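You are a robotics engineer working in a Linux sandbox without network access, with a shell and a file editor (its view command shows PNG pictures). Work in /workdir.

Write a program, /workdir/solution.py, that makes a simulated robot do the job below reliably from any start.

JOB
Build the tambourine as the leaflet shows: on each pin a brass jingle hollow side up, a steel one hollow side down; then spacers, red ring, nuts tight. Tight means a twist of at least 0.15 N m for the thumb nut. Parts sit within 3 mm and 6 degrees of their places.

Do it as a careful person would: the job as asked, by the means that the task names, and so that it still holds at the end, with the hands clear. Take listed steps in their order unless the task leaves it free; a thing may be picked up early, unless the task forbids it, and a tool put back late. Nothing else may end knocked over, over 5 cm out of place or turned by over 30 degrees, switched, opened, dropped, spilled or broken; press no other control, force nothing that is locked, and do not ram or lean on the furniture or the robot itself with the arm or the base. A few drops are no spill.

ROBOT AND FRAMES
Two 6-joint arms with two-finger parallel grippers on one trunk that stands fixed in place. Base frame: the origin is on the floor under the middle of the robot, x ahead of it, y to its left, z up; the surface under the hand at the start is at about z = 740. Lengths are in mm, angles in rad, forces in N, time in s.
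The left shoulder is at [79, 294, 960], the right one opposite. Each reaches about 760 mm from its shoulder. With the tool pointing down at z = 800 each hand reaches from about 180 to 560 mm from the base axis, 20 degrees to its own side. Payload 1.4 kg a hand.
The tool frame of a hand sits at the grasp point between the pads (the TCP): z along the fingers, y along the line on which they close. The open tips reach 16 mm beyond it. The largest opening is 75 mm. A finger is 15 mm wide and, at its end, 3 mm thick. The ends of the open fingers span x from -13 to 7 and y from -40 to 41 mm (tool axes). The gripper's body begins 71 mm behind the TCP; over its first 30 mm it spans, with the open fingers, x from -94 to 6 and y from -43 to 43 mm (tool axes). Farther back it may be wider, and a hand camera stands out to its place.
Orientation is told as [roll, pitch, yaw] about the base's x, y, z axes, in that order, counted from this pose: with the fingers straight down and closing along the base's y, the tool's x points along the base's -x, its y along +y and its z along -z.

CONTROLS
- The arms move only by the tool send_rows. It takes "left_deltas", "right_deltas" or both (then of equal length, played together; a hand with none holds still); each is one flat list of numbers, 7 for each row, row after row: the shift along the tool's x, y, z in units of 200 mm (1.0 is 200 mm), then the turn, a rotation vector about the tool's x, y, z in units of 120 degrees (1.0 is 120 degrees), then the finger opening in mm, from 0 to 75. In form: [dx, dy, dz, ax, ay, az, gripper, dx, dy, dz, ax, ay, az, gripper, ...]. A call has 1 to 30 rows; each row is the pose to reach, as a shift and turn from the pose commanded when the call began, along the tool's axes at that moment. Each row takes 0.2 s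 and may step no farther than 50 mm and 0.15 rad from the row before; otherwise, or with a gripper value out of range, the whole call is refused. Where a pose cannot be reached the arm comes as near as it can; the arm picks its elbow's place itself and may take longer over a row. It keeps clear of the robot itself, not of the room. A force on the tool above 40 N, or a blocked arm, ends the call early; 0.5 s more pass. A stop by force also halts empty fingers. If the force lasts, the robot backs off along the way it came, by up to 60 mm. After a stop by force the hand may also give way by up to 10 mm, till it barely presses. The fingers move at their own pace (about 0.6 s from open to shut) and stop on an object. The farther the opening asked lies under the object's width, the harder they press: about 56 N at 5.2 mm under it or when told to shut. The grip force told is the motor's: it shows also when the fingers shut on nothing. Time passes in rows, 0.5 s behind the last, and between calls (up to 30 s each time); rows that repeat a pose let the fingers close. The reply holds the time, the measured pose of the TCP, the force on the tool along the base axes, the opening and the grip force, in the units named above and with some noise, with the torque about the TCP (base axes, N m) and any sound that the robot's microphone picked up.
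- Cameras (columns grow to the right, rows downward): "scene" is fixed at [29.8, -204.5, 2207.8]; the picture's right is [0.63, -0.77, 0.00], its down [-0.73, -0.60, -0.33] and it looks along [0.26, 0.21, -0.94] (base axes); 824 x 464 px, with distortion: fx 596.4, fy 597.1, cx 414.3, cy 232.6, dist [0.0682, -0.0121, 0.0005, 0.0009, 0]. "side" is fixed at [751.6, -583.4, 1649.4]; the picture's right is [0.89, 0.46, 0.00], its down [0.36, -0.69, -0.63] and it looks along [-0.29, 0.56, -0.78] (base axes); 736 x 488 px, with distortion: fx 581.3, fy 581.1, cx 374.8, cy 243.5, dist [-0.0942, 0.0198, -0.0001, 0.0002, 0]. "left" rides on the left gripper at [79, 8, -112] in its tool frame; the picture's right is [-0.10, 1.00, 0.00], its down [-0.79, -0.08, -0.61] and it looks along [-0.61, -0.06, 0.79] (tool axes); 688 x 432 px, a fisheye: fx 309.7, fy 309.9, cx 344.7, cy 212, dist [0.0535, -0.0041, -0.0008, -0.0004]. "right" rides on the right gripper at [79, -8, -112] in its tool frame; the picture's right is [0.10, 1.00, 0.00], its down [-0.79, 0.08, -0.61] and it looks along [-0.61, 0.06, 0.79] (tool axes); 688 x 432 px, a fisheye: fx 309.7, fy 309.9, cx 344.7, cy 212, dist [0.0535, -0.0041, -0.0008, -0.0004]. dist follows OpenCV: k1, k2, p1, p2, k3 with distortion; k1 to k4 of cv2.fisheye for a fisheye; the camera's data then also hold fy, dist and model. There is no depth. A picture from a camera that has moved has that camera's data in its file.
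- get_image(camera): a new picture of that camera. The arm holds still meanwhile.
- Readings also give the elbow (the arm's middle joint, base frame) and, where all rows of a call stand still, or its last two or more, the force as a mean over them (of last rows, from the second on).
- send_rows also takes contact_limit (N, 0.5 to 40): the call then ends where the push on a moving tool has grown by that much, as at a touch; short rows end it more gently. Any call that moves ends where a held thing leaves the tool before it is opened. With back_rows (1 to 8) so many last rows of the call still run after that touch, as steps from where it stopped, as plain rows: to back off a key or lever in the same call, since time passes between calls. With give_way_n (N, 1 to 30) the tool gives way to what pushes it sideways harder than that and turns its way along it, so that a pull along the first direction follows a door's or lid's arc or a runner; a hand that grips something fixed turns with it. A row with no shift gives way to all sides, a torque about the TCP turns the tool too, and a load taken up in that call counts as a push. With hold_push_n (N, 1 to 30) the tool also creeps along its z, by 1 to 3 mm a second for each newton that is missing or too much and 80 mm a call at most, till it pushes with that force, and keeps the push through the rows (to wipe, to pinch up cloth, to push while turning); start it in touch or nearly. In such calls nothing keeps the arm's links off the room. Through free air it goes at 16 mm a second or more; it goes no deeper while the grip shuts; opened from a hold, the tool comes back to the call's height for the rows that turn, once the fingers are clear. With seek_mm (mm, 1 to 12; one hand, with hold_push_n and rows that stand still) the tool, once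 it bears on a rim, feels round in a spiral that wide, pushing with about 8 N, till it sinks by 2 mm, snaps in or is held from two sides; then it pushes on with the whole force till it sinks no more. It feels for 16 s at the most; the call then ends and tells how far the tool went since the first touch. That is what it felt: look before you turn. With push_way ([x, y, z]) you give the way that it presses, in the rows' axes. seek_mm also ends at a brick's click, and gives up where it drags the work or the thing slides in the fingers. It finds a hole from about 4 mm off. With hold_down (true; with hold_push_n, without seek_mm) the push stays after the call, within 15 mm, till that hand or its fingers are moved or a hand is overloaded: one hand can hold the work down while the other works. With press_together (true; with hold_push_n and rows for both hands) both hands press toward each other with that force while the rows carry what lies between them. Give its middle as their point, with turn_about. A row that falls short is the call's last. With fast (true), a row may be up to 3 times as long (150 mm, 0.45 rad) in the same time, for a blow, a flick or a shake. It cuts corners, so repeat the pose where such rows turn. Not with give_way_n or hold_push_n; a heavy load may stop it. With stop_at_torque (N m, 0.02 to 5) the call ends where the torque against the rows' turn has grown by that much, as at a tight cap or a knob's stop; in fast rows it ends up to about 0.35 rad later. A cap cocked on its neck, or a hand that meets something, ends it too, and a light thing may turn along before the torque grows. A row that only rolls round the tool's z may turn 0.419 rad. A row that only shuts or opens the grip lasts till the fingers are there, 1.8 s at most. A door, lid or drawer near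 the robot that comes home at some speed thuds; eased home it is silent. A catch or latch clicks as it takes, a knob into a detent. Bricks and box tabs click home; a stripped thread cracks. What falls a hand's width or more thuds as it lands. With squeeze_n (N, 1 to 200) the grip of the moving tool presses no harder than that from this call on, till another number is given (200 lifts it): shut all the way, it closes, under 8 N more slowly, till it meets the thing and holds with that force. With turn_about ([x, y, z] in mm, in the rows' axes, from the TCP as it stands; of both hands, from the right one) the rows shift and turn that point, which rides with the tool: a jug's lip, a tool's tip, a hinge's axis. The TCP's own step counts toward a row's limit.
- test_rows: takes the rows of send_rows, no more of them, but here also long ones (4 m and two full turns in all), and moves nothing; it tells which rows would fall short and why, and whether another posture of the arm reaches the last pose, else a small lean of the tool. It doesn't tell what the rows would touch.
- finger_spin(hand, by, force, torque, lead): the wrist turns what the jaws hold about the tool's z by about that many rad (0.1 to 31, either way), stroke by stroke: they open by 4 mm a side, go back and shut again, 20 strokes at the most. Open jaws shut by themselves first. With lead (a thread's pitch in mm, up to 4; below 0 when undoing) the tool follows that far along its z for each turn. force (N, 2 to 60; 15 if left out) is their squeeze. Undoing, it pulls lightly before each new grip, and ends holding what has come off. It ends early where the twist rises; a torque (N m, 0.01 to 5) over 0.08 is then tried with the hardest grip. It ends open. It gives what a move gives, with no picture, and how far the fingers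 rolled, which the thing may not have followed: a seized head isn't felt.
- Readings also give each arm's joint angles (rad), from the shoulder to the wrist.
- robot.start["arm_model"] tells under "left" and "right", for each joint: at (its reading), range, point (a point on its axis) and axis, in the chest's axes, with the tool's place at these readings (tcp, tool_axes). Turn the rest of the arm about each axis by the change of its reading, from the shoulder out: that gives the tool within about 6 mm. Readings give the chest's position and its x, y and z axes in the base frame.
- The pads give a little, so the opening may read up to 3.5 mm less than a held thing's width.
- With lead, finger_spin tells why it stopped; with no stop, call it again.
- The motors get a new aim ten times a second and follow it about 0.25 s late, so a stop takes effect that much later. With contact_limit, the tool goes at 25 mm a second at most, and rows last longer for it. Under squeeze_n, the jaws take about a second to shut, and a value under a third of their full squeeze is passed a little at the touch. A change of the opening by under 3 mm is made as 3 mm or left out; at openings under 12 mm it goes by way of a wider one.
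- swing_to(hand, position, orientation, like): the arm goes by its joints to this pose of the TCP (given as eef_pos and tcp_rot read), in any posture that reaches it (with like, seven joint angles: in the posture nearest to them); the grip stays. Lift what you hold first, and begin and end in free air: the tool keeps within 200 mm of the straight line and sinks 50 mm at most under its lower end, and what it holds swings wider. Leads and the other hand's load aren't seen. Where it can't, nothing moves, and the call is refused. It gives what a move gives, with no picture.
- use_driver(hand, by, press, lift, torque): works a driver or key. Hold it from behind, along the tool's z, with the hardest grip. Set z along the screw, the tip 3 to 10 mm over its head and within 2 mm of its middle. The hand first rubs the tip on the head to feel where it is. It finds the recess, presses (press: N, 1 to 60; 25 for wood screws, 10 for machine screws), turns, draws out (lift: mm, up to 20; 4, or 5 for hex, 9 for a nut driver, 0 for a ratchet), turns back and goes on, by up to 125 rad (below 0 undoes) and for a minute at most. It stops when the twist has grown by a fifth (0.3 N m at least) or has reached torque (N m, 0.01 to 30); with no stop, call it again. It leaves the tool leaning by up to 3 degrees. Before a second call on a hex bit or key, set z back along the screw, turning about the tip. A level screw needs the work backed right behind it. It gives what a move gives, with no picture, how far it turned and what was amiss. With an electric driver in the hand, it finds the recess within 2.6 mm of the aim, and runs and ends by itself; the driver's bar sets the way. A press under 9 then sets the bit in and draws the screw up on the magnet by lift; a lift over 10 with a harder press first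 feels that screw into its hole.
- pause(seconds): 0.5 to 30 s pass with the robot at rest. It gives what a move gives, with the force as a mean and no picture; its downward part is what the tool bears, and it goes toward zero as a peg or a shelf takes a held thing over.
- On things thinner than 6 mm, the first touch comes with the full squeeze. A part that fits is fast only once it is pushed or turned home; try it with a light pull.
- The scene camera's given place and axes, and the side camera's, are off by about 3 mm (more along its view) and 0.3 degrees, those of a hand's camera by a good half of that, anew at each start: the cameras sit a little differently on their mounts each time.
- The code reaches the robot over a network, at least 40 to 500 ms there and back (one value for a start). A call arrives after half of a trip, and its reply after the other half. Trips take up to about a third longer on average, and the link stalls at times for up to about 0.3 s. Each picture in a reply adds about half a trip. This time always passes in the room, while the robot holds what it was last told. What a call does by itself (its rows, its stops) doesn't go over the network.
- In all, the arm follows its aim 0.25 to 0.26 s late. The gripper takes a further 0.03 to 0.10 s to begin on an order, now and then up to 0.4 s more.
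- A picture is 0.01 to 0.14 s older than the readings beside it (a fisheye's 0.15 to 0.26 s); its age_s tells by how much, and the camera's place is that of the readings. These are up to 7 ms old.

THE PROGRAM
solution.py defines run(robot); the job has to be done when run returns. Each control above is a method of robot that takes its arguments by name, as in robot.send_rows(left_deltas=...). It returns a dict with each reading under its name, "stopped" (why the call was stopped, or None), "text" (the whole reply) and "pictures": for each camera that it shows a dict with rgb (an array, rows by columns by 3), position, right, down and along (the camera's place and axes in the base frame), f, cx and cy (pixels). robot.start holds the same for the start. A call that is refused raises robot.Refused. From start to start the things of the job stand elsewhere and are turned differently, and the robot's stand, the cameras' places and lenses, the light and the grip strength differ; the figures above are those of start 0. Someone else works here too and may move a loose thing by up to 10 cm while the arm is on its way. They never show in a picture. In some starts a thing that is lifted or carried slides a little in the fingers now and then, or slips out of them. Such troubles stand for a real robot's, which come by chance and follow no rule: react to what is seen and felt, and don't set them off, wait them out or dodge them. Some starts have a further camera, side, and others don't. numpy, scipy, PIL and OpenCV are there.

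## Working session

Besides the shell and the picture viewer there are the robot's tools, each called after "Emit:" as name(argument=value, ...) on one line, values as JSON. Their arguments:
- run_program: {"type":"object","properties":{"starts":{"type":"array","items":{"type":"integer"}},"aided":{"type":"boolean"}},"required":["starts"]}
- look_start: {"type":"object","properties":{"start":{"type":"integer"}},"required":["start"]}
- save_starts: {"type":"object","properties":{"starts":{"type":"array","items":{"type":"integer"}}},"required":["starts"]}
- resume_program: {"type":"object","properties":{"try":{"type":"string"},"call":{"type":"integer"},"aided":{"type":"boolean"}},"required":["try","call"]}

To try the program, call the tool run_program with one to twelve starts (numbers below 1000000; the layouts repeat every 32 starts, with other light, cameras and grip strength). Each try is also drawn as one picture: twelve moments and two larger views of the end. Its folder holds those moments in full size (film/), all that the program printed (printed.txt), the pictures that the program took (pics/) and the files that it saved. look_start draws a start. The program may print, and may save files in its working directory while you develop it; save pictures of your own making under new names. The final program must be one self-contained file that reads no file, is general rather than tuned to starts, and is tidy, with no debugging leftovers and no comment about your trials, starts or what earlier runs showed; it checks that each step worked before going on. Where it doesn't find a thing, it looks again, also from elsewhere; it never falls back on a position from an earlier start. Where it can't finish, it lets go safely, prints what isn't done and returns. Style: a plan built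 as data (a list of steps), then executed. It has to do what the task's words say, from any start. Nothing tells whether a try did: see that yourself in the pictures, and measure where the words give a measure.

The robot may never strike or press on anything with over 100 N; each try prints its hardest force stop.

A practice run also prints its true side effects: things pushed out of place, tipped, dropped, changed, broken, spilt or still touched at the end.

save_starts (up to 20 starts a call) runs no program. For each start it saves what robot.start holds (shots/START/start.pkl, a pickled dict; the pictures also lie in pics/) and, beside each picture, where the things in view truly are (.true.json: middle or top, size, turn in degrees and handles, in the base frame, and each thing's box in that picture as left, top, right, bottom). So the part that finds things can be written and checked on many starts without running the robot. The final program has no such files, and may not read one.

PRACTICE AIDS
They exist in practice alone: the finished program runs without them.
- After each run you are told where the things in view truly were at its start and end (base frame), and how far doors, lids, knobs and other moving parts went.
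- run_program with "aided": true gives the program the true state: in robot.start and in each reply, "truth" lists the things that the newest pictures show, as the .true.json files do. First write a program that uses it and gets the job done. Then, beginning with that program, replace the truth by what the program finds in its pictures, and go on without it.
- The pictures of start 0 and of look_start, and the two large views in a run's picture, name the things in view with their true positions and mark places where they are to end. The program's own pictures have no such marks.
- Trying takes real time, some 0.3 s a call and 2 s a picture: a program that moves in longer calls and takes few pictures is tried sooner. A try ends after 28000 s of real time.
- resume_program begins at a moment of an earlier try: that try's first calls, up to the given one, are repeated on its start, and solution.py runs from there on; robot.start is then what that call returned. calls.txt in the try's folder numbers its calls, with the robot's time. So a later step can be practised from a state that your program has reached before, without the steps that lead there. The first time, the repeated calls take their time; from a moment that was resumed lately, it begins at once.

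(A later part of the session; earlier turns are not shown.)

```bash
cd /workdir; cat src/70_rings.py src/80_nuts.py src/90_plan.py
```

```text
# ------------------------------------------------------------------------------ handling the two rings

HOME = np.array([345.0, 20.0, TABLE])  # where both hands reach every post of the ring
BETWEEN_POSTS = (np.arange(9) + 0.5) * POST_STEP
HOLES = BOLT_CIRCLE * ray(np.array(STUDS) * POST_STEP)


def hand_for(held, pose):
    """The tool's pose at which what it holds has this pose."""
    R = pose.R @ held.R.T
    return pose.t - R @ held.t, R


class Ringwork(Handwork):
    """Moving the rings, and putting the red one on."""

    def ring_grips(self, pose):
        """Ways of holding a ring by its wall (its pose in the left hand), the easiest first."""
        arm, around, options = self.left, self.obstacles(pose.t, pose.t), []
        for angle, side in itertools.product(BETWEEN_POSTS, (1, -1)):
            for lean in LEANS[::2]:
                R = attitude(pose.yaw + angle + side * np.pi / 2, lean)
                p = pose.place(BOLT_CIRCLE * ray(angle) + (2 + tip_drop(R)) * UP) - R @ PAD
                q = arm.at_ease(p, R, 0.12)
                if q is not None:
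                    options.append((arm.crowding(q, 46, around) + 8 * lean + 0.5 * abs(q[5]), within((p, R), pose)))
                    break
        return [grip for cost, grip in sorted(options, key=lambda option: option[0]) if cost < 20]

    def lift_ring(self, kind, pose, grip):
        """Take a ring by its wall and lift it."""
        arm = self.left
        outline, test, marks = self.ring_model() if kind == "pin ring" else (RED_OUTLINE, red_edge, hole_marks)
        p, R = hand_for(grip, pose)
        arm.follow(arm.route(arm.upward(arm.reach(p, R), 45)[-1]), grip=75)
        seen = fit(arm.look(), outline, test, pose, [0.005, 0.005, 0.03, 6, 6, 4], (12, 6, 3, 2, 2), extra=marks)
        say("  lift", kind, round(seen.share, 2), seen.count, seen.t - pose.t, "lean", round(lean_of(R), 2))  # DEV
        if seen.share < 0.55 or seen.count < 30:
            raise Trouble(f"the {kind} is not where it was")
        pose = Pose(seen.t, level(seen).R)
        p, R = hand_for(grip, pose)
        for _ in range(3):
            arm.approach(p + UP, R, grip=48)
            if np.abs(arm.pose()[0] - p - UP).max() < 2:
                break
        held = within(arm.pose(), pose)
        arm.set_grip(0, squeeze_n=200)
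        say("  closed", arm.opening)  # DEV
        if abs(arm.opening - RING_OUT + RING_IN + 1) > 3:
            self.let_go(arm, 30)
            raise Trouble(f"the fingers missed the {kind}")
        arm.held = kind, held
        self.forget(kind, pose.t)
        arm.rise(18, 6)

    def clear_place(self, pose, dislike):
        """The least disliked place to which a ring can be moved; small parts that lie there are put aside."""
        small = [(kind, place) for kind in ("spacer", "nut") for place in self.loose[kind]]
        points, room = self.room([(pose.t, 125)] + [(place, 30) for _, place in small])
        cost = dislike(points) + 10 * np.clip(122 - room, 0, None)
        for _, place in small:
            cost += 25 * (norm(points[..., :2] - place[:2], axis=2) < 135)
        home = at_height(points[np.unravel_index(cost.argmin(), cost.shape)], TABLE)
        say("home", home, cost.min())  # DEV
        for kind, place in small:
            if gap(place, home) < 135:
                self.fetch(self.left, kind, place)
                self.put_down(self.left, self.free_place(place, [home, pose.t, self.ring.t]))
        return home

    def carry_ring(self, kind, pose, home):
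        """Move a ring to a bare place, one stud or wide hole pointing ahead if it can be; gives its new pose."""
        arm = self.left
        for grip in self.ring_grips(pose):
            options = []
            for twist in np.arange(-3, 3.1, 0.15):
                goal = Pose(home, turn(twist * UP) @ pose.R)
                q = arm.at_ease(*hand_for(grip, goal), 0.2)
                if q is not None:
                    askew = abs(wrap(goal.yaw - 0.2, 3 * POST_STEP))
                    options.append((arm.crowding(q, 40, self.obstacles(home, pose.t)) + abs(twist) + 6 * askew,
                                    twist, goal))
            if options and min(options)[0] < 9:
                break
        else:
            raise Trouble(f"the {kind} is out of reach")
        self.lift_ring(kind, pose, grip)
        grip = arm.held[1]
        p, R = hand_for(grip, min(options)[2])
        arm.approach(p + 6 * UP, R, learn=False)
        arm.dip(np.zeros(3), p[2] - 3)
        pose = level(carried(arm.pose(), grip))
        self.let_go(arm, 22)
        return pose

    def learn_ring(self):
        self.overview()
        self.ring = self.study(self.left, 4, 6.0)
        self.loose["pin ring"] = []

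    def bring_ring_home(self):
        """Move the pin ring to where both hands reach its posts."""
        self.note(self.look_down(self.left, HOME + [0, 90, 0]), HOME, 300.0, ["spacer", "nut"])
        home = self.clear_place(self.ring, lambda points: norm((points - HOME)[..., :2] * [1.0, 0.8], axis=2)
                                + 10 * np.clip(HOME[0] - 5 - points[..., 0], 0, None))
        self.ring = turned_like(self.carry_ring("pin ring", self.ring, home), 0.2, 3 * POST_STEP)

    def learn_arm(self, side):
        arm = self.left if side == "left" else self.right
        self.park(self.other(arm))
        self.ring = self.study(arm, 7, 4.0 if side == "left" else 1.5)

    def capping_turn(self, grip):
        """With the red ring held so: (cost, number of posts by which to turn it onto the studs), or None."""
        arm, options = self.left, []
        rim = self.ring.t + BOLT_CIRCLE * ray(np.arange(18) * np.pi / 9) + RED_SEAT * UP
        for posts in STUDS:
            p, R = hand_for(grip, Pose(self.ring.t + STUD_TOP * UP, self.ring.R @ turn(posts * POST_STEP * UP)))
            q = arm.at_ease(p, R, 0.2)
            if q is not None:
                options.append((arm.crowding(q, 40, []) - arm.would_see(rim, p, R).sum(), posts))
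        return min(options) if options and min(options)[0] < 0 else None

    def take_red_ring(self):
        """Pick up the red ring with the hand upright; if it lies too far off for that, bring it nearer first."""
        arm = self.left
        self.park(self.right)
        for _ in range(2):
            pose = self.locate(arm, "red ring", self.find(arm, "red ring"))
            grips = [(self.capping_turn(grip), grip) for grip in self.ring_grips(pose) if lean_of(grip.R) < 0.3]
            grips = [(how[0] + 10 * lean_of(grip.R), grip) for how, grip in grips if how]
            if grips:
                return self.lift_ring("red ring", pose, min(grips, key=lambda option: option[0])[1])
            self.overview()
            home = self.clear_place(pose, lambda points: (
                0.3 * norm(points - pose.t, axis=2) + 3 * np.clip(330 - points[..., 0], 0, None)
                + 3 * np.clip(norm((points - arm.shoulder)[..., :2], axis=2) - 430, 0, None)
                + 10 * np.clip(235 - norm(points - self.ring.t, axis=2), 0, None)))
            self.loose["red ring"] = [self.carry_ring("red ring", pose, home).t]
        raise Trouble("the red ring cannot be taken upright")

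    def see_red_ring(self):
        """A picture from the left hand, and the pose in it of the red ring that the hand holds."""
        arm = self.left
        view = arm.look()
        red = fit(view, RED_OUTLINE, red_edge, carried(view.tool, arm.held[1]), [0.05, 0.05, 0.05, 4, 4, 4],
                  (16, 9, 5, 3, 2, 2), extra=hole_marks)
        say("    red", round(red.share, 2), red.count, len(hole_marks(view, red)), within(view.tool, red).t - arm.held[1].t, turn_of(within(view.tool, red).R @ arm.held[1].R.T) * 57.3, "tilt", red.R[:2, 2] * 57.3)  # DEV
        if red.share < 0.6 or red.count < 50:
            raise Trouble("the red ring does not show in the hand")
        arm.held = "red ring", within(view.tool, red)
        return view, red

    def ring_below(self):
        """The tambourine's pose from a picture past the held red ring, its studs in the order of the wide holes."""
        view, red = self.see_red_ring()
        for angle in np.arange(24) * np.pi / 12:
            view.cover(view.free, red.place(np.array([
                r * ray(angle + more) + z * UP for r in (RING_IN, RING_OUT + 1) for more in (0, np.pi / 12)
                for z in (0, RED_HEIGHT)])), 2)
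        ring = self.see_ring(view, covered=True)
        a, b = truth_of(view, "top ring", red.t), truth_of(view, "pin ring", red.t)  # DEV
        record(arm='left', kind="red ring", call=CALLS[0], p=view.p, R=view.R, tool=view.tool, opening=22, seen=red, ring=ring, fitted=[list(f) for f in self.fitted], a=a, b=b, capped=False)  # DEV
        if a and b:  # DEV
            say("    TRUTH red", red.place(5 * UP) - ring.place(23 * UP) - (np.array(a["centre"]) - b["centre"]), round(np.degrees(wrap(red.yaw - ring.yaw - np.radians(a["yaw"] - b["yaw"]), 3 * POST_STEP)), 1), a["tilt"])  # DEV
        return turned_like(Pose(ring.t, ring.R), red.yaw, 3 * POST_STEP)

    def cap(self):
        """Put the red ring on, its wide holes over the studs."""
        arm = self.left
        if not arm.held:
            self.take_red_ring()
        how = self.capping_turn(arm.held[1])
        if how is None:
            raise Trouble("the red ring cannot be held over the studs")
        below = Pose(self.ring.t, self.ring.R @ turn(how[1] * POST_STEP * UP))
        for attempt in range(14):
            touch = arm.reach(*hand_for(arm.held[1], Pose(below.place(STUD_TOP * UP), below.R)))
            lift = (16 if attempt else 30) / arm.rates(touch, arm.held[1].t)[2, 1]
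            arm.approach(*arm.pose(touch + SHOULDER * lift), drop=15)
            below = self.ring_below()
            holes, tips = arm.held[1].place(HOLES), below.place(HOLES + STUD_TOP * UP)
            q = arm.swing_onto(holes, tips)
            misses = arm.point(holes, q) - tips
            say("   hover", (q - arm.q)[FINE] * 1000, misses.ravel())  # DEV
            if norm(misses[:, :2], axis=1).max() > 0.55 + 0.04 * attempt or np.abs(misses[:, 2]).max() > 2:
                continue
            arm.line_up(holes, tips)
            say("   lined", (arm.point(holes, arm.swing_onto(holes, tips, [1])) - tips).ravel())  # DEV
            for push in (10, 14):
                arm.dip(arm.held[1].t, tips[:, 2].mean() - push)
                depths = (tips - self.see_red_ring()[1].place(HOLES))[:, 2]
                say("   dipped", push, depths, (arm.point(arm.held[1].place(HOLES)) - below.place(HOLES))[:, :2].ravel(), arm.force)  # DEV
                if not 1.0 < depths.min() < 4:
                    break
            if depths.min() >= 4:
                break
            arm.dip(arm.held[1].t, tips[:, 2].mean() + 14, relax=True)
        else:
            raise Trouble("the red ring does not go onto the studs")
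        arm.move(*hand_for(arm.held[1], Pose(below.place((RED_SEAT - 2) * UP), below.R)), 3)
        say("   lowered", (self.see_red_ring()[1].place(HOLES) - below.place(HOLES)).ravel(), arm.force)  # DEV
        self.let_go(arm, 20)
        self.capped = True
        self.check_cap()

    def check_cap(self):
        """See that the red ring lies level on the spacers."""
        self.left.rise(30, settle=4)
        view = self.left.look()
        outline, test, marks = self.ring_model()
        pose = fit(view, outline, test, self.ring, [0.05, 0.05, 0.03, 5, 5, 6], (12, 7, 4, 3, 2, 2), extra=marks)
        say("   capped", round(pose.share, 2), pose.count, len(marks(view, pose)), pose.t - self.ring.t, turn_of(pose.R @ self.ring.R.T) * 57.3)  # DEV
        if pose.share < 0.55 or max(pose.post(index, 0)[2] for index in STUDS) > TABLE + 4.5:
            raise Trouble("the red ring does not lie on the spacers")
        self.ring = level(pose)


# ----------------------------------------------------------------------------------------- the nuts

NUT = PARTS["nut"]
NUT_STARTED = STUD_TOP - NUT.mouth - 3.3  # height of a nut that rests on the start of its thread
NUT_IN_HAND = np.array([0.0, 0.0, 13.0])
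TIGHT = 0.36  # twist (N m) to be read at the wrist; this allows for what the joints' friction adds


def heading_of(arm):
    return bearing(-arm.pose()[1][:, 0])


def clockwise(start, end):
    """The clockwise turn from one heading to another."""
    return (start - end + 1) % (2 * np.pi) - 1


class Nutwork(Ringwork):
    """Screwing the nuts down, stroke by stroke."""

    def see_nut(self, index, height):
        """Where a picture from the left hand shows the nut on a stud, and its height; it was about this high."""
        view = self.left.look()
        ring = self.see_ring(view)
        for start in (height, NUT.seat, NUT.seat + 3, NUT_STARTED):
            seen = see_part(view, "nut", Pose(ring.post(index, start)), [0.01, 0.01, 0.01, 0.2, 0.2, 2], (4, 3, 2, 2))
            say("   nut", round(seen.share, 2), seen.count, seen.t - ring.post(index, 0), within(view.tool, seen).t, ring.t, "yaw %.1f" % np.degrees(ring.yaw))  # DEV
            if seen.share > 0.6:
                return seen.t, seen.t[2] - ring.t[2]
        self.fitted[index].remove("nut")
        raise Trouble(f"no nut shows on stud {index}")

    def stroke_range(self, centre):
        """The first and the last heading of the longest stroke that the left hand can make about a nut."""
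        arm, runs = self.left, [[]]
        facing = bearing(centre - arm.shoulder)
        for heading in facing + np.arange(1.8, -1.81, -0.1):
            R = attitude(heading, 0)
            q = arm.at_ease(centre - R @ NUT_IN_HAND - 12 * ray(facing), R, 0.1)
            if q is not None and arm.crowding(q, 44, []) < 3:
                runs[-1].append(heading)
            else:
                runs.append([])
        run = max(runs, key=len)
        if len(run) < 6:
            raise Trouble("a nut is out of reach")
        return run[0], run[-1]

    def grip_nut(self, index, centre, height, heading):
        """Shut the left hand on the nut on a stud. Gives the nut's place and its height as they are seen."""
        arm, R = self.left, attitude(heading, 0)
        for slack in (1.0, 1.15, 1.3, 1.45):
            arm.approach(centre - R @ NUT_IN_HAND, R, drop=12, grip=44)
            centre, height = self.see_nut(index, height)
            if (np.abs(within(arm.pose(), Pose(centre)).t - NUT_IN_HAND) < slack * np.array([2.5, 3, 3.5])).all():
                arm.set_grip(0, squeeze_n=200)
                if abs(arm.opening - 2 * NUT.radius + 1) > 3:
                    break
                return centre, height
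        raise Trouble(f"the fingers miss the nut on stud {index}")

    def turn_nut(self, local, last, drag):
        """Turn the held nut, bearing on it lightly, till the hand has the last heading; tells if it got tight."""
        arm = self.left
        path = arm.circle(arm.point(local), clockwise(heading_of(arm), last), drag - 2.5 * UP)
        if not path or not arm.follow(path, settle=1, stop_at_torque=0.14)["stopped"]:
            say("   stroke", len(path), drag, arm.force, arm.torque * 100)  # DEV
            return False
        twists = [0.0]
        for q in arm.circle(arm.point(local), max(clockwise(heading_of(arm), last), 0), -2.5 * UP):
            arm.follow([q], settle=0)
            arm.play([arm.aim] * 3)
            twists.append(arm.torque[2])
            say("   twist %.2f %.0f" % (twists[-1], 1000 * (arm.q - q)[5]), arm.force)  # DEV
            if np.mean(twists[-2:]) > TIGHT:
                return True
            if sum(twist > 0.15 for twist in twists) > 7:
                return np.median(twists[-5:]) > 0.7 * TIGHT
        return False

    def release_nut(self, local, heading):
        """Let go of a nut on its stud and lift the hand, turning it back to this heading."""
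        arm = self.left
        arm.shift(np.zeros(6), hold=0)
        arm.set_grip(44, 3)
        arm.follow(arm.circle(arm.point(local), -clockwise(heading, heading_of(arm)), 14 * UP, 0.28), settle=0,
                   fast=True)

    def take_upright(self):
        """Pick up a nut with the hand upright; one that lies too far off for that is brought nearer first."""
        arm = self.left
        place = self.find(arm, "nut")
        for _ in range(3):
            self.fetch(arm, "nut", place)
            if lean_of(arm.held[1].R) < 0.04:
                return
            place = self.free_place(arm.pose()[0], [self.ring.t])
            self.put_down(arm, place)
        raise Trouble("no nut can be taken upright")

    def start_nut(self, index):
        """Set a nut on a stud and give it its first turn."""
        arm = self.left
        if not arm.held:
            self.take_upright()
        first, last = self.stroke_range(self.ring.post(index, NUT_STARTED))
        self.thread(arm, index)
        local, arm.held = arm.held[1].t * [1, 0, 1], None
        self.fitted[index].append("nut")
        self.turn_nut(local, last, np.zeros(3))
        self.release_nut(local, first)

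    def fasten(self, index):
        """Screw a nut onto a stud till it is tight. The strokes also keep the stud where the hand turns freely."""
        arm = self.left
        if "nut" not in self.fitted[index]:
            self.start_nut(index)
        height = NUT_STARTED
        centre = self.ring.post(index, height)
        keep = centre - max(0.0, gap(centre, arm.shoulder) - 445) * ray(bearing(centre - arm.shoulder))
        for _ in range(40):
            first, last = self.stroke_range(centre)
            centre, height = self.grip_nut(index, centre, height, first)
            local = within(arm.pose(), Pose(centre)).t * [1, 0, 1]
            drag = at_height(keep - centre, 0) * min(0.7, 4 / (gap(keep, centre) + 1e-6))
            if self.turn_nut(local, last, drag) and height < NUT.seat + 2:
                self.release_nut(local, heading_of(arm))
                return
            self.release_nut(local, first)
        raise Trouble(f"the nut on stud {index} does not get tight")


# ----------------------------------------------------------------------------------------- the plan

class Job(Nutwork):
    """All the steps of the job, and the way back to a known state after one has gone wrong."""

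    def stand_back(self):
        """Free the hands from what they do not carry, and lift them."""
        for arm in (self.left, self.right):
            if arm.held and arm.opening < 4:
                arm.held = None
            if arm.pose()[0][2] < CROSSING - 25:
                if not arm.held and arm.grip < 1:
                    self.let_go(arm, 20)
                else:
                    arm.rise(30, 8)

    def recover(self):
        """Take stock after a step has gone wrong."""
        self.stand_back()
        self.overview()
        if self.ring and self.ring_lost:
            self.ring = self.locate(self.right if self.left.held else self.left, "pin ring", self.ring.t)
            self.ring_lost = False

    def finish(self):
        self.overview()


Step = namedtuple("Step", "what action arguments")
ATTEMPTS = 5
PLAN = [
    Step("find the pin ring", Job.learn_ring, ()),
    Step("move the pin ring within reach of both hands", Job.bring_ring_home, ()),
    *(Step(f"calibrate the {side} arm on the pin ring", Job.learn_arm, (side,)) for side in ("left", "right")),
    *(Step(f"put a {kind} on pin {index}", Job.slip_on, (kind, index))
      for kind in ("brass jingle", "steel jingle") for index in PINS),
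    *(Step(f"put a spacer on stud {index}", Job.slip_on, ("spacer", index)) for index in STUDS),
    Step("put the red ring on", Job.cap, ()),
    *(Step(f"screw a nut tight on stud {index}", Job.fasten, (index,)) for index in STUDS),
    *(Step(f"try the nut on stud {index} again", Job.fasten, (index,)) for index in STUDS),
    Step("draw the hands back", Job.finish, ()),
]


def perform(job, step):
    """Carry out a step, taking stock and trying again where it goes wrong; tells whether it worked."""
    for attempt in range(ATTEMPTS):
        say("STEP", step.what, attempt, "call", CALLS[0])  # DEV
        try:
            if attempt:
                job.recover()
            step.action(job, *step.arguments)
            return True
        except (Trouble, job.robot.Refused) as trouble:
            print(f"{step.what}: {trouble}")
            say("TROUBLE", trouble)  # DEV
    return False


def run(robot):
    job = Job(robot)
    for number, step in enumerate(PLAN):
        if not perform(job, step):
            job.stand_back()
            print("not done:", "; ".join(step.what for step in PLAN[number:]))
            return
    print("the tambourine is built")
```

```bash
cd /workdir; cat dev/xc.py dev/xr.py dev/ds.py dev/pp.py dev/pz.py dev/sum.sh dev/ed.py build.sh
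```

```text
import pickle,traceback,copy,os
LOG=open('log.txt','w'); CLOCK=[0]; CALLS=[0]; RECORDS=[]
def say(*a): print(f'{CLOCK[0]:.0f}',*a,file=LOG,flush=True)
np.set_printoptions(precision=1,suppress=True,linewidth=200)
def plain(x): return dict(t=x.t,R=x.R) if isinstance(x,Pose) else x
def record(**k):
    RECORDS.append({a:plain(b) for a,b in k.items()}); pickle.dump(RECORDS,open('records.pkl','wb'))
def truth_of(v,name,near):
    c=[t for t in (v.truth or []) if t['name']==name]
    return min(c,key=lambda t:gap(t['centre'],near)) if c else None
class Counting:
    def __init__(s,r): s.r=r; s.start=r.start; s.Refused=r.Refused
    def __getattr__(s,n):
        f=getattr(s.r,n)
        def g(*a,**k):
            CALLS[0]+=1
            return f(*a,**k)
        return g
def freeze(x):
    if isinstance(x,Counting): return ('ROBOT',)
    if isinstance(x,(Pose,View,Chain,Arm,Bench)):
        d=dict(x.__dict__)
        if isinstance(x,View):
            d.pop('colours',None); 
            if d['image'].ndim==3:
                d['image']=cv2.imencode('.jpg',d['image'].astype(np.uint8))[1].tobytes(); d['free']=cv2.imencode('.png',d['free'].astype(np.uint8))[1].tobytes(); d['matness']=cv2.imencode('.jpg',np.clip(d['matness']*30+170,0,255).astype(np.uint8))[1].tobytes()
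        if isinstance(x,Arm):
            def bare(v):
                v=copy.copy(v); v.image=v.free=v.matness=np.zeros(1); return v
            d['sightings']=[(n,bare(v),p) for n,v,p in x.sightings]
        return ('OBJ',type(x).__name__,freeze(d))
    if isinstance(x,dict): return {k:freeze(v) for k,v in x.items()}
    if isinstance(x,list): return [freeze(v) for v in x]
    if isinstance(x,tuple): return ('TUP',[freeze(v) for v in x])
    return x
def thaw(x,robot):
    if isinstance(x,tuple):
        if x[0]=='ROBOT': return robot
        if x[0]=='TUP': return tuple(thaw(v,robot) for v in x[1])
        o=object.__new__(globals()[x[1]]); o.__dict__.update(thaw(x[2],robot))
        if x[1]=='View':
            if isinstance(o.image,bytes):
                o.image,o.free,o.matness=(cv2.imdecode(np.frombuffer(b,np.uint8),-1) for b in(o.image,o.free,o.matness)); o.matness=(o.matness-170.)/30
            for k in('image','free','matness'): setattr(o,k,getattr(o,k).astype(np.float32))
            if o.image.ndim==3: o.colours=colours(o)
        return o
    if isinstance(x,dict): return {k:thaw(v,robot) for k,v in x.items()}
    if isinstance(x,list): return [thaw(v,robot) for v in x]
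    return x
def save(J,name):
    pickle.dump((CALLS[0],freeze(J)),open(f'state_{name}.pkl','wb')); say('SAVED',name,'call',CALLS[0])
def load(robot,path):
    CALLS[0],f=pickle.load(open(path,'rb')); return thaw(f,robot)
def attempt(f,*a,n=3):
    for k in range(n):
        say('STEP',f.__name__,a,k,'call',CALLS[0])
        try: return f(*a) or True
        except Trouble as e: say('TROUBLE',e)
def run(robot):
    robot=Counting(robot); first=0
    s=open('/workdir/dev/from.txt').read().split()
    if s:
        J=load(robot,f'/workdir/runs/{s[0]}/state_{s[1]}.pkl'); first=int(s[2]) if len(s)>2 else int(s[1]); J.__dict__.setdefault('ring_lost',False)
    else: J=Job(robot)
    last=int(s[3]) if len(s)>3 else 99
    for n,step in enumerate(PLAN):
        if n<first or n>last: continue
        if n==4: save(J,'home')
        if n>0: save(J,n)
        if not perform(J,step):
            J.stand_back(); say('GAVE UP',n); return
    say('DONE')
exec(open('/workdir/dev/st.py').read())
import re,functools
@functools.lru_cache(None)
def state(run): return load(None,f'runs/{run}/state_home.pkl')
def true_view(run,t,op):
    C=[(int(l.split()[0]),float(l.split()[1])) for l in open(f'/workdir/runs/{run}/calls.txt') if 'get_image' in l]
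    c=min(C,key=lambda c:abs(c[1]-t)); f=picpath(run,c[0]); J=state(run); a=J.left if 'left' in f else J.right
    v=View(loadpic(f)); R=v.R@a.told_mount[1].T; p=v.p-R@a.told_mount[0]
    q,_=a.chain.solve(p,R,a.facing(bearing(p-a.shoulder))); v.tool=p,R=a.pose(q); v.p,v.R=p+R@a.mount[0],R@a.mount[1]
    for b in gripper_bodies(op): v.cover(v.free,b@R.T+p,5)
    return v
def items(run,what):
    kind=None
    for l in open(f'runs/{run}/log.txt'):
        w=l.split()
        if w[1]=='fetch': kind=' '.join(w[3:5]) if 'jingle' in l else w[3]
        if w[1] in what: yield float(w[0])+.3,w[1],kind,l
def show(v,kind,s,sc=4,box=(65,45)):
    im=overlay(v,part_outline(kind),EDGES[kind],s,sc); 
    if kind in EYES: dot(im,v,s.place(EYES[kind][0]*UP),sc)
    c=np.clip(v.pixels(s.t),box,(688-box[0],432-box[1])).astype(int)
    return im[(c[1]-box[1])*sc:(c[1]+box[1])*sc,(c[0]-box[0])*sc:(c[0]+box[0])*sc].copy()
def mont(ims,n=3):
    while len(ims)%n: ims.append(0*ims[0])
    cv2.imwrite('/tmp/a.png',np.vstack([np.hstack(ims[k:k+n]) for k in range(0,len(ims),n)]))
exec(open('/workdir/dev/lib.py').read())
# pp.py run time... : montage of the pictures taken nearest to these clock times
run=sys.argv[1]; C=[(int(l.split()[0]),float(l.split()[1])) for l in open(f'/workdir/runs/{run}/calls.txt') if 'get_image' in l]
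ims=[]
for t in sys.argv[2:]:
    c=min(C,key=lambda c:abs(c[1]-float(t))); f=picpath(run,c[0]); print(c,f); ims.append(cv2.resize(gam(cv2.imread(f)),(688,432)))
if len(ims)%2: ims.append(0*ims[0])
cv2.imwrite('/tmp/a.png',np.vstack([np.hstack(ims[k:k+2]) for k in range(0,len(ims),2)]))
exec(open('/workdir/dev/lib.py').read())
# pz.py run:time ... : zoomed crops round the fingertips
ims=[]
for a in sys.argv[1:]:
    run,t=a.split(':'); C=[(int(l.split()[0]),float(l.split()[1])) for l in open(f'/workdir/runs/{run}/calls.txt') if 'get_image' in l]
    c=min(C,key=lambda c:abs(c[1]-float(t))); f=picpath(run,c[0]); im=gam(cv2.imread(f))[130:290,245:455]
    im=cv2.resize(im,None,fx=2.5,fy=2.5,interpolation=cv2.INTER_CUBIC); cv2.putText(im,a,(4,14),0,.5,(0,255,255)); ims.append(im)
while len(ims)%3: ims.append(0*ims[0])
cv2.imwrite('/tmp/a.png',np.vstack([np.hstack(ims[k:k+3]) for k in range(0,len(ims),3)]))
#!/bin/sh
grep -E "STEP|TROUBLE|TRUTH|dip|contact|fetch|home|SAVED|ADRIFT" runs/$1/log.txt | cut -c1-${2:-130}
def sub(f,*pairs):
    s=open(f).read()
    for a,b in pairs:
        assert a in s,(f,a); s=s.replace(a,b)
    open(f,'w').write(s)
def cut(f,a,b,new=''):
    s=open(f).read(); i=s.index(a); j=s.index(b,i) if b else len(s); open(f,'w').write(s[:i]+new+s[j:])
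#!/bin/sh
cd /workdir; cat src/*.py "$@" > solution.py; python -m py_compile solution.py
```

```bash
cd /workdir; grep -n "STEP" runs/030_start101/log.txt | cut -c1-70 | head -30; awk '$1>=440 && $1<=600' runs/030_start101/log.txt | grep -v "nudge\|approach" | cut -c1-170 | head -120
```

```text
1:0 STEP find the pin ring 0 call 0
17:40 STEP move the pin ring within reach of both hands 0 call 16
29:88 STEP calibrate the left arm on the pin ring 0 call 39
53:136 STEP calibrate the right arm on the pin ring 0 call 54
78:188 STEP put a brass jingle on pin 1 0 call 71
94:220 STEP put a brass jingle on pin 2 0 call 87
110:251 STEP put a brass jingle on pin 4 0 call 103
126:284 STEP put a brass jingle on pin 5 0 call 120
144:323 STEP put a brass jingle on pin 7 0 call 139
162:362 STEP put a brass jingle on pin 8 0 call 158
179:400 STEP put a steel jingle on pin 1 0 call 177
239:482 STEP put a steel jingle on pin 2 0 call 228
318:575 STEP put a steel jingle on pin 2 1 call 287
321:582 STEP put a steel jingle on pin 2 2 call 291
324:582 STEP put a steel jingle on pin 2 3 call 293
327:582 STEP put a steel jingle on pin 2 4 call 295
440     held 0.94 68 [ 1.6  0.5 10. ] [ 0.4 -2.6]
440     ring 0.79 58 5 [-0.3  1.  -0.9] [0.  0.1 0.1]
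440     TRUTH steel jingle [-3.2  1.3 -1.2] 58
448    dip 8 [ 0.2  0.6 -1.2] [-2.5 -3.2  3.8]
449    dip 12 [-0.3  0.6 -1.4] [-2.6 -2.1  4.2]
449     ring 0.79 57 6 [ 0.6 -1.2 -1.9] [0.  0.  0.1]
449    contact [ 0.8  0.4 -0.5] 0.96 [-0.1 -0.3  0. ]
451     held 0.86 61 [ 1.7  0.5 10. ] [ 0.8 -3.8]
451     ring 0.79 58 5 [-0.2  0.9 -1.2] [0.  0.  0.2]
451     TRUTH steel jingle [-3.2  1.9 -0.7] 59
455    dip 8 [-0.1  0.6 -0.8] [-1.7 -1.   4.2]
455     ring 0.79 56 5 [ 0.4 -0.4 -1.7] [0.  0.  0.1]
455    contact [ 0.3  0.6 -0.4] 0.96 [-0.  -0.2  0.1]
457     held 1.33 64 [1.3 0.5 8.7] [-3.4 -1.7]
457     ring 0.83 57 5 [-0.4  0.3 -1.1] [ 0.   0.1 -0.2]
457     TRUTH steel jingle [-3.8  1.6  0.4] 60
465    dip 8 [-1.2  0.7  0.4] [-0.3 -1.7  3.8]
465     ring 0.76 55 5 [-0.  -0.4 -1.6] [-0.   0.1  0.1]
465    contact [-1.1  0.5  1. ] 0.91 [-0.3  0.1  0. ]
467     held 1.39 68 [1.3 0.5 8.8] [-3.7 -1.2]
467     ring 0.81 58 5 [ 0.3  0.  -0.8] [ 0.   0.1 -0.1]
467     TRUTH steel jingle [-3.9  2.4 -0.3] 59
470    dip 8 [2.3 0.4 0.4] [-2.2 -2.7  4.2]
470     ring 0.83 57 4 [-0.2  0.  -1.6] [ 0.1 -0.  -0.3]
470    contact [2.6 0.2 1. ] 0.86 [-0.1  0.2 -0. ]
472     held 1.3 63 [1.3 0.4 8.8] [-3.  -2.4]
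472     ring 0.82 59 4 [-0.4  0.3 -1.1] [0.  0.  0.1]
472     TRUTH steel jingle [-3.2  1.3 -0.3] 60
476    dip 8 [-3.5  1.5 -4.5] [-1.4 -1.1  0.7]
476     ring 0.76 56 4 [ 0.4 -0.3 -1.2] [ 0.   0.  -0.2]
476    contact [-2.7  1.6 -4.4] 0.83 [-0.3 -0.   0. ]
482   seated steel jingle 1 0.55 66 [-0.  -1.2  0.9] [-0.2  2. ] ([407.0, 82.0, 760.0], 0, [757.0, 763.0])
482 SAVED 11 call 228
482 STEP put a steel jingle on pin 2 0 call 228
497   fetch right steel jingle [ 555. -292.] lean 0.0 0.98 117 [ 0.4 -1.1  0.6] [-1.2 -3.8 -1.5]
501   around 1.0 120 [-0.7  0.1 -1.8] [1.7 0.5 3.2]
506   around 0.96 115 [ 0.1 -0.9 -0.3] [-1.   2.  -0.5]
508   closed 44.6 [-2.9  1.1  9.5]
516     held 0.9 35 [-1.7  0.4  8. ] [ 2.1 -2.8]
516     ring 0.88 70 4 [-2.1  3.  -1.4] [-0.1  0.1 -0. ]
516     TRUTH steel jingle [-3.3 -1.8  3.1] 36
516    hover [ 51.2 -16.9   5.5] [ 7.8  4.6 24.8]
521    dip 8 [-0.5 -0.2  3.3] [-2.6 -3.1  3.9]
521     ring 0.78 60 5 [-0.5 -0.3 -2.2] [-0.1  0.1  0.1]
521    contact [-0.1  0.4  4.1] 0.69 [-0.1  0.5  0. ]
523     held 1.02 42 [-0.3  0.6  6.2] [ 2.4 -0.1]
523     ring 0.85 70 5 [-0.2 -0.1 -1.9] [-0.1  0.1 -0. ]
523     TRUTH steel jingle [-4.8 -0.3  6.3] 35
527    dip 8 [-0.2  2.3  5.8] [-0.8 -2.   4.2]
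527     ring 0.77 60 5 [-0.   0.7 -2.4] [-0.   0.1  0.1]
527    contact [0.4 1.9 6.2] 0.56 [ 0.1  0.2 -0.1]
529     held 0.92 36 [-0.2  0.6  6.2] [ 1.8 -0.4]
529     ring 0.87 68 4 [ 0.5  0.1 -1.4] [-0.   0.1  0.1]
529     TRUTH steel jingle [-4.6 -1.9  5.7] 35
533    dip 8 [-0.4  2.   5.4] [ 0.1 -0.8  4.3]
533     ring 0.69 54 5 [-0.5  0.2 -2. ] [-0.   0.   0.1]
533    contact [0.2 2.2 5.9] 0.57 [0.  0.1 0. ]
535     held 0.96 38 [-0.2  0.7  6.1] [ 2.  -0.8]
535     ring 0.87 68 5 [ 0.3 -0.3 -1.6] [-0.   0.1 -0.2]
535     TRUTH steel jingle [-4.9 -1.   6. ] 35
539    dip 8 [-0.8  2.3  5.6] [-1.2 -3.   4.3]
539     ring 0.7 54 4 [ 0.4  0.3 -1.2] [ 0.  -0.   0.2]
539    contact [-0.5  2.   5. ] 0.57 [0.1 0.1 0. ]
541     held 0.94 37 [-0.1  0.6  6. ] [ 2.2 -1.1]
541     ring 0.86 66 5 [-0.1 -0.2 -1.5] [-0.1  0.  -0.2]
541     TRUTH steel jingle [-4.7 -1.3  6. ] 35
544    dip 8 [0.6 2.8 6.2] [ 1.  -0.3  6.3]
544     ring 0.67 54 5 [-0.7  0.8 -1.7] [ 0.1 -0.   0.2]
544    contact [2.  2.8 6.2] 0.46 [-0.1 -0.1 -0.2]
546     held 0.86 31 [-0.1  0.6  5.9] [ 1.6 -1.4]
546     ring 0.81 66 4 [ 0.5 -1.  -1.6] [-0.1  0.1 -0.1]
546     TRUTH steel jingle [-4.7 -1.3  5.3] 36
552    dip 8 [-3.2  2.3  5.4] [-0.6 -0.9  5.1]
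552     ring 0.73 55 4 [-0.5  0.6 -2.3] [-0.  0.  0.]
552    contact [-2.3  2.3  6. ] 0.68 [0.3 0.2 0. ]
554     held 0.99 40 [-0.2  0.7  5.8] [ 2.9 -1.4]
554     ring 0.87 67 5 [ 0.2  0.  -1.3] [-0.   0.1  0. ]
554     TRUTH steel jingle [-4.5 -1.3  5.4] 34
559    dip 8 [2.9 2.4 5.9] [-1.8 -2.8  4.3]
559     ring 0.67 55 4 [ 0.2  0.2 -1.6] [ 0.1 -0.1  0.1]
559    contact [3.1 2.3 5.9] 0.49 [-0.1 -0.  -0.3]
561     held 0.81 28 [1.2 0.6 3.8] [ 3.1 -1.9]
561     ring 0.83 68 4 [-0.2 -0.4 -1.6] [-0.   0.2  0.1]
561     TRUTH steel jingle [-6.7 -0.7  7.4] 36
566    dip 8 [-0.9  4.1  7.9] [-1.8 -3.6  5.3]
566     ring 0.69 54 5 [-0.7  0.1 -1.8] [-0.1 -0.  -0.1]
566    contact [-0.4  4.4  8.1] 0.46 [ 0.4  0.2 -0. ]
567     held 0.91 34 [1.1 0.7 3.7] [ 3.8 -1.6]
567     ring 0.82 66 4 [ 0.9  0.1 -1.5] [-0.   0.1 -0. ]
567     TRUTH steel jingle [-6.3 -0.7  8.1] 35
573    dip 8 [-0.6  2.1  8.2] [-1.7 -1.9  5.5]
573     ring 0.75 59 5 [-0.6 -0.5 -2. ] [-0.1  0.1 -0. ]
573    contact [-0.4  2.8  8.7] 0.55 [ 0.1  0.1 -0.1]
575     held 1.0 40 [1.1 0.7 3.8] [ 4.  -0.7]
575     ring 0.82 66 5 [ 0.8 -0.7 -1.5] [-0.1  0.1 -0. ]
575     TRUTH steel jingle [-6.2 -1.2  8.2] 35
575 TROUBLE the steel jingle does not go onto post 2
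575 STEP put a steel jingle on pin 2 1 call 287
582 overview {'red ring': [[582.0, 236.0]], 'spacer': [[453.0, -84.0], [434.0, 294.0], [273.0, 242.0]], 'nut': [[534.0, 486.0], [514.0, 394.0], [322.0, 178.0], [253.0, 46
582 TROUBLE post 2 is out of reach
582 STEP put a steel jingle on pin 2 2 call 291
582 overview {'red ring': [[582.0, 236.0]], 'spacer': [[453.0, -85.0], [434.0, 294.0], [273.0, 242.0]], 'nut': [[534.0, 486.0], [514.0, 394.0], [322.0, 178.0], [253.0, 46
582 TROUBLE post 2 is out of reach
582 STEP put a steel jingle on pin 2 3 call 293
582 overview {'red ring': [[582.0, 236.0]], 'spacer': [[453.0, -84.0], [434.0, 294.0], [273.0, 242.0]], 'nut': [[534.0, 486.0], [514.0, 394.0], [322.0, 178.0], [253.0, 46
582 TROUBLE post 2 is out of reach
582 STEP put a steel jingle on pin 2 4 call 295
582 overview {'red ring': [[582.0, 236.0]], 'spacer': [[453.0, -84.0], [434.0, 294.0], [273.0, 242.0]], 'nut': [[534.0, 486.0], [514.0, 394.0], [322.0, 178.0], [253.0, 46
582 TROUBLE post 2 is out of reach
582 GAVE UP 11
```

```bash
cd /workdir; python dev/pz.py 030_start101:516 030_start101:523 030_start101:527 030_start101:561 030_start101:440 030_start101:457; awk '$1>=400 && $1<=440' runs/030_start101/log.txt | grep -v "nudge\|approach" | cut -c1-170 | head -40
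```

```text
400   seated brass jingle 8 0.9 106 [0.2 0.3 0. ] [-0.4 -1. ] ([392.0, -30.0, 755.0], 0, [752.0, 757.0])
400 SAVED 10 call 177
400 STEP put a steel jingle on pin 1 0 call 177
408   fetch right steel jingle [ 605. -201.] lean 0.42 0.97 116 [ 4.7 -0.  -2.7] [-4.6 -7.4 -4.8]
412   around 0.91 109 [ 0.1 -1.5 -1.2] [0.2 1.6 4.4]
416   around 0.89 107 [-0.2 -0.2 -0.1] [ 0.5  0.1 -0.3]
419   closed 45.2 [ 0.1 -0.  11. ]
429     held 0.72 51 [-0.  -0.1 11.1] [-1.8 -1.2]
429     ring 0.89 68 5 [ 2.1  1.3 -1.4] [-0.1  0.   0.1]
429     TRUTH steel jingle [-1.4  0.8 -1.2] 59
429    hover [ 49.6  -1.5 -49.4] [ 4.8  4.5 24.7]
436    dip 8 [ 0.2  0.5 -4.4] [-0.3 -1.4  1.3]
437    dip 12 [  0.    1.  -12.1] [-2.9 -2.2  0.6]
437     ring 0.79 57 5 [ 0.2  0.3 -1.4] [ 0.   0.  -0.2]
437    contact [  0.3   1.2 -12.3] 0.39 [-0.6 -0.3  0.3]
440     held 0.94 68 [ 1.6  0.5 10. ] [ 0.4 -2.6]
440     ring 0.79 58 5 [-0.3  1.  -0.9] [0.  0.1 0.1]
440     TRUTH steel jingle [-3.2  1.3 -1.2] 58
```

View /tmp/a.png

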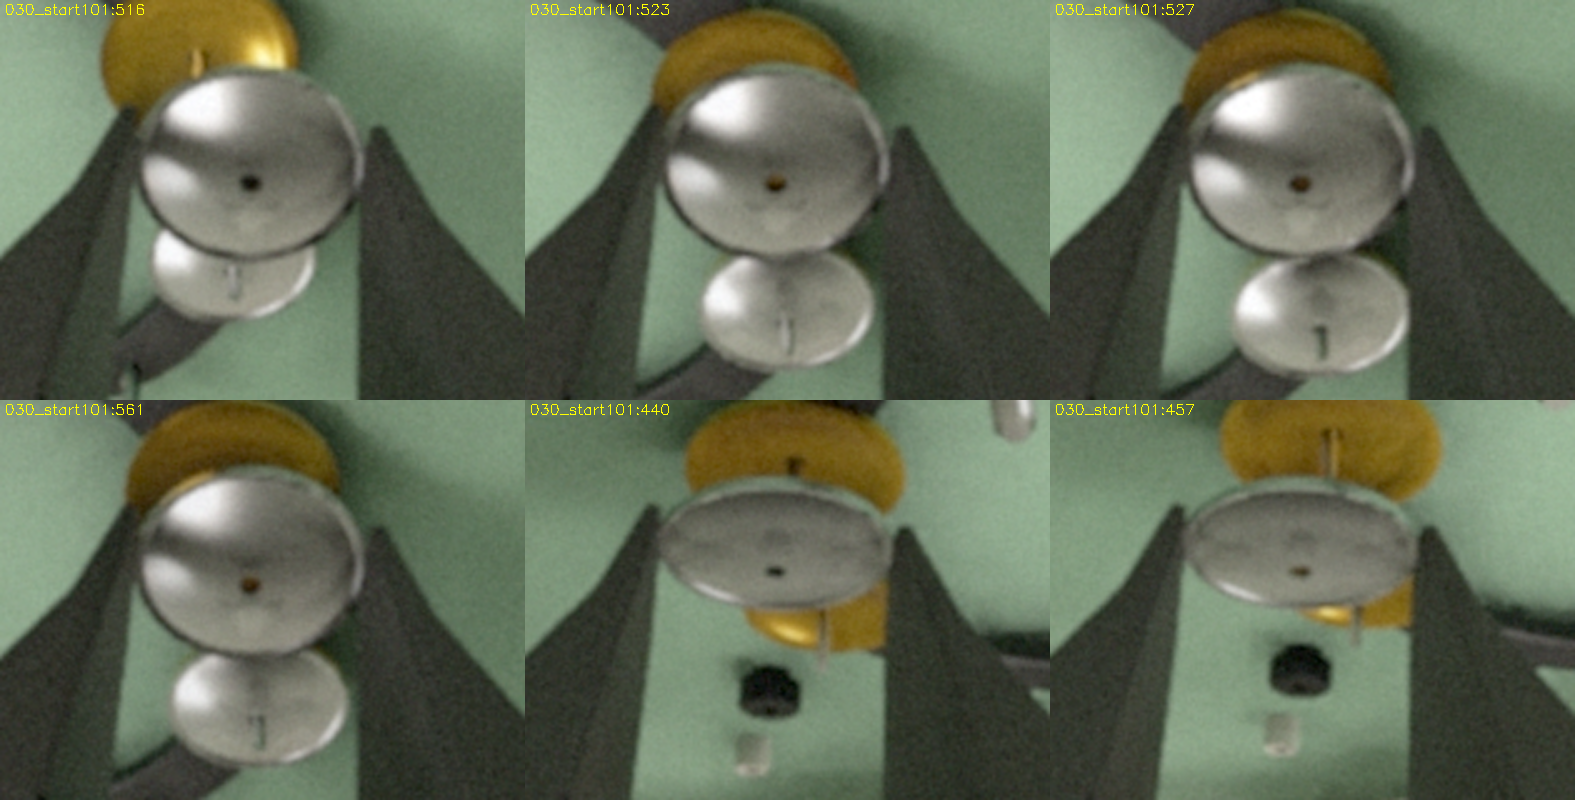

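```bash
cd /workdir; for r in 030_start101 030_start102; do echo $r; grep -E "STEP put|closed|TRUTH|  ring |held|contact" runs/$r/log.txt | awk '/STEP/{printf "\n%s %s %s|", $5,$9,$10; n=0} /closed/{printf " C%s",substr($0,index($0,"["))} /held/{if(n==0) {s=substr($0,index($0,"[")); printf " H%s %s",$4,substr(s,1,index(s,"]"))}} / ring /{if(n==0){s=substr($0,index($0,"[")); s=substr(s,1,index(s,"]")); k=split(s,a," "); printf " rz%s",a[k]}} /TRUTH/{if(n==0) printf " T%s",substr($0,index($0,"[")); n++} /contact/{c=substr($0,index($0,"[")); if(n==1) printf " c%s",substr(c,1,index(c,"]"))}' | tr -s ' '; echo; done
```

```text
030_start101
 C[-3. -0.6 9.7] C75 closed 21.2
brass 1 0| C[ 0.5 -2.2 10.7] H70 [ 0.7 0.6 10.6] rz-1.7] T[-1. -0.8 2.1] 48 c[ 0.2 -1.1 -7.6]
brass 2 0| C[-2.1 -0.6 11.2] H57 [-1.9 0.6 11.3] rz-1.3] T[ 0.8 -1.7 1.4] 34 c[ 0.1 -1.9 -6.7]
brass 4 0| C[-2.7 -0.4 10.7] H69 [-2.2 0.3 10.7] rz0.1] T[-1.9 -1.5 3. ] 36 c[-1. 0.3 -6.3]
brass 5 0| C[-0.2 0.2 9.4] H52 [-0.4 0.7 9.3] rz0.6] T[-1. -1.1 2.8] 36 c[-1. 0.8 -6. ]
brass 7 0| C[-1.8 -1.9 11.2] H66 [-1.8 0.3 11.6] rz-0.4] T[ 0.1 -1. 2.3] 34 c[ 0.6 -0. -6.6]
brass 8 0| C[-2.6 -1.3 11.8] H58 [-3.3 0.7 11. ] rz] T[0.4 0.4 0.9] 36 c[-0.7 0.7 -8.4]
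steel 1 0| C[ 0.1 -0. 11. ] H51 [-0. -0.1 11.1] rz-1.4] T[-1.4 0.8 -1.2] 59 c[ 0.3 1.2 -12.3]
steel 2 0| C[-2.9 1.1 9.5] H35 [-1.7 0.4 8. ] rz-1.4] T[-3.3 -1.8 3.1] 36 c[-0.1 0.4 4.1]
steel 2 1|
steel 2 2|
steel 2 3|
steel 2 4|
030_start102
 C49 closed 21.3
brass 1 0| C[-1.4 0.2 9.3] H61 [-1.5 -0.1 9.7] rz-0.2] T[-1.2 -0.8 3.2] 36 c[-1.7 -0.8 -5.6]
brass 2 0| C[-1.1 -0.6 10.7] H71 [-0.7 -0.3 11.6] rz] T[-0.4 -0.7 3.6] 32 c[-0.9 -0.6 -7.1]
brass 4 0| C[-1.6 1.4 9.6] H56 [-1.9 -0.1 9.4] rz0.2] T[-0.8 -1. 2.4] 36 c[-2. 0.6 -6.1]
brass 5 0| C[-1.7 -1.7 10.9] H55 [-1.4 -0.1 11.1] rz0.3] T[ 0.2 -0.5 2.5] 36 c[-1.5 0.2 -5.7]
brass 7 0| C[-1.4 -1.3 11.2] H60 [-1.3 0. 11.1] rz-1.2] T[ 1.7 -0.4 2.6] 33 c[ 1.5 0.2 -7. ]
brass 8 0| C[-2. 0.8 9.9] H56 [-3.1 -0.3 9.4] rz] T[-0.9 2.2 2.6] 49 c[-1.7 0.7 -5.8]
steel 1 0| C[-0.5 -0.1 12.1] H64 [-0.8 -0.1 12. ] rz-0.8] T[-3.9 -0.7 -0.2] 67 c[1.2 0.4 1.5]
steel 2 0| C[-2. -0. 11.4] H63 [-2.1 -0.3 11.2] rz-0.6] T[-1.8 -1.3 -0.3] 64 c[-1.1 0.4 -7.5]
steel 4 0| C[-1.2 0.6 10.3] H50 [-1.6 -0.2 10.2] rz0.4] T[-3.1 -0.2 0.6] 37 c[ 1.4 -0.4 1.6]
steel 4 1| H48 [ 0.2 -0.6 7.1] rz0.3] T[-3.5 -0.6 3.9] 39 c[ 0.6 -1.3 3.1]
steel 5 0| C[ 1.1 0.6 12.4] H48 [ 0.6 -0.2 10.1] rz-0.1] T[-3.3 -0.6 2.8] 54 c[ 0.1 0.1 -4.6]
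steel 7 0| C[-0.8 -0.1 11.6] H64 [-1.1 -0.2 11.7] rz-1.7] T[-0.4 0.4 0.7] 56
steel 7 1| H60 [-1.2 -0.2 12. ] rz-2.5] T[ 0.4 -0.1 -0.3] 61
steel 7 2|
steel 7 3|
steel 7 4|
```

```bash
cd /workdir; awk '$1>=640' runs/030_start102/log.txt | grep -v "nudge\|approach" | cut -c1-150 | head -70; python dev/pp.py 030_start102 687 768; tail -3 runs/030_start102/calls.txt | cut -c1-300
```

```text
644   fetch right steel jingle [ 570. -156.] lean 0.36 0.99 119 [2.1 0.8 0.1] [-4.  -6.8 -2. ]
648   around 0.99 119 [ 1.4 -2.9 -1.5] [-1.4  3.   1.9]
653   around 0.98 118 [-0.2  0.1  0.1] [-0.3  0.   0.2]
656   closed 43.2 [-0.8 -0.1 11.6]
665     held 0.96 64 [-1.1 -0.2 11.7] [-2.2 -3. ]
665     ring 0.77 59 3 [ 1.9 -2.2 -1.7] [-0.1  0.1 -0.1]
665     TRUTH steel jingle [-0.4  0.4  0.7] 56
665    hover [ 45.6  50.4 102.6] [ 3.3 12.7 21.2]
669     held 0.97 65 [-1.1 -0.  11.8] [-2.5 -3.2]
669     ring 0.77 57 2 [ 0.1 -0.2 -1.9] [-0.   0.1  0.1]
669     TRUTH steel jingle [-0.6  0.6  0.5] 56
669    hover [ 50.   -0.8 -15.3] [ 6.   5.4 22. ]
675    dip 8 [-0.7  1.  -2. ] [-2.8 -1.8  4.5]
676    dip 12 [-0.3  1.1 -2.3] [-2.8 -2.   5.5]
676     ring 0.79 42 1 [ 0.1 -0.3 -3. ] [-0.1  0.   0.1]
676    contact [-0.   1.3 -1.4] 0.91 [-0.1  0.  -0.1]
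678     held 0.93 62 [-1.   0.1 11.7] [-2.1 -1.8]
678     ring 0.82 58 1 [ 0.5  0.3 -2.1] [-0.   0.  -1.1]
678     TRUTH steel jingle [0.1 1.  0.8] 55
686    dip 8 [-0.5  0.2 -1.8] [-1.3 -1.7  3.8]
687    dip 12 [-0.7  0.1 -1.9] [-1.8 -1.3  5.5]
687     ring 0.55 34 0 [-0.6 -4.1 -1.6] [-0.1 -0.1 -0. ]
687 TROUBLE the tambourine is not where it was
687 STEP put a steel jingle on pin 7 1 call 352
695 overview {'red ring': [[575.0, 461.0]], 'steel jingle': [[584.0, -78.0]], 'spacer': [[654.0, 199.0], [375.0, 230.0], [728.0, 55.0]], 'nut': [[385.
704   sight pin ring 0.44 52 1.1 [334.8  95.5 740.8] [-0.1  0.1] -26.0
710   sight pin ring 0.33 36 1.4 [336.6  95.3 743.2] [ 5.1 -7.7] -35.1
720   sight pin ring 0.92 98 1.8 [335.5  95.2 741.1] [0.2 0.2] 12.4
727   sight pin ring 0.91 68 1.4 [334.8  94.9 739.5] [-0.4 -0.1] 12.8
737     held 1.3 60 [-1.2 -0.2 12. ] [ 2.4 -6.9]
737     ring 0.79 55 3 [ 0.4 -1.7 -2.5] [ 0.   0.1 -0.6]
737     TRUTH steel jingle [ 0.4 -0.1 -0.3] 61
737    hover [ 98.6  60.5 289.4] [15.5 19.4 45.9]
741     held 1.31 61 [-1.3 -0.2 12.1] [ 1.8 -8. ]
741     ring 0.72 49 3 [ 0.7 -1.1 -2.3] [0.1 0.  0.1]
741     TRUTH steel jingle [ 1.5  0.1 -0.4] 61
741    hover [ 91.4  67.1 370.1] [16.9 19.3 42.8]
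745     held 1.27 58 [-1.4 -0.3 12.3] [ 1.4 -8.3]
745     ring 0.75 50 3 [-0.4  0.2 -2.6] [0.  0.1 0.2]
745     TRUTH steel jingle [ 0.7  0.1 -0. ] 61
745    hover [ 85.6  62.8 343.3] [15.7 18.4 40.1]
750     held 0.66 44 [-1.4 -0.2 12.3] [ 1.  -7.7]
750     ring 0.76 53 3 [ 0.2 -0.1 -2.5] [ 0.   0.  -0.3]
750     TRUTH steel jingle [ 1.3 -0.1 -0.8] 60
750    hover [ 80.   55.9 321.4] [15.2 17.1 37.3]
761    dip 8 [-5.2 -8.3 -4.1] [-1.1 -2.9  9.1]
762    dip 12 [-5.5 -8.2 -4.3] [-2.  -2.1  9.9]
762     ring 0.59 20 2 [ 3.5 -2.5 -0.5] [-0.  -0.   0.1]
762    contact [-2.3 -5.5 -6.3] 0.0 [0. 0. 0.]
765     held 1.08 54 [-0.6 -0.1 10.5] [ 15.  -10.3]
765     ring 0.57 21 2 [-1.7  2.2 -0.2] [-0.  -0.  -0.2]
765     TRUTH steel jingle [ 2.4  1.9 -2.3] 57
768     held 0.91 35 [-0.9 -0.2 10.6] [-8.4 -8.2]
768     ring 1.0 18 0 [-5.7 -3.3 -0. ] [0. 0. 0.]
768 TROUBLE the tambourine is not where it was
768 STEP put a steel jingle on pin 7 2 call 385
769 ADRIFT left None "ng: 43.2\nright_grip_force: 37.4\nright_joint angles: [0.75, 0.784, 0.0, 1.279, 1.005, 1.503, -1.745]\nright_elbow: [211.0, -159
769 TROUBLE it found no way there; nothing moved
769 STEP put a steel jingle on pin 7 3 call 387
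769 TROUBLE it found no way there; nothing moved
769 STEP put a steel jingle on pin 7 4 call 388
769 TROUBLE it found no way there; nothing moved
769 GAVE UP 14
(352, 687.4) /workdir/runs/030_start102/pics/396_right.png
(385, 768.3) /workdir/runs/030_start102/pics/430_right.png
384 768.2 s send_rows
385 768.3 s get_image
386 769.2 s send_rows
```

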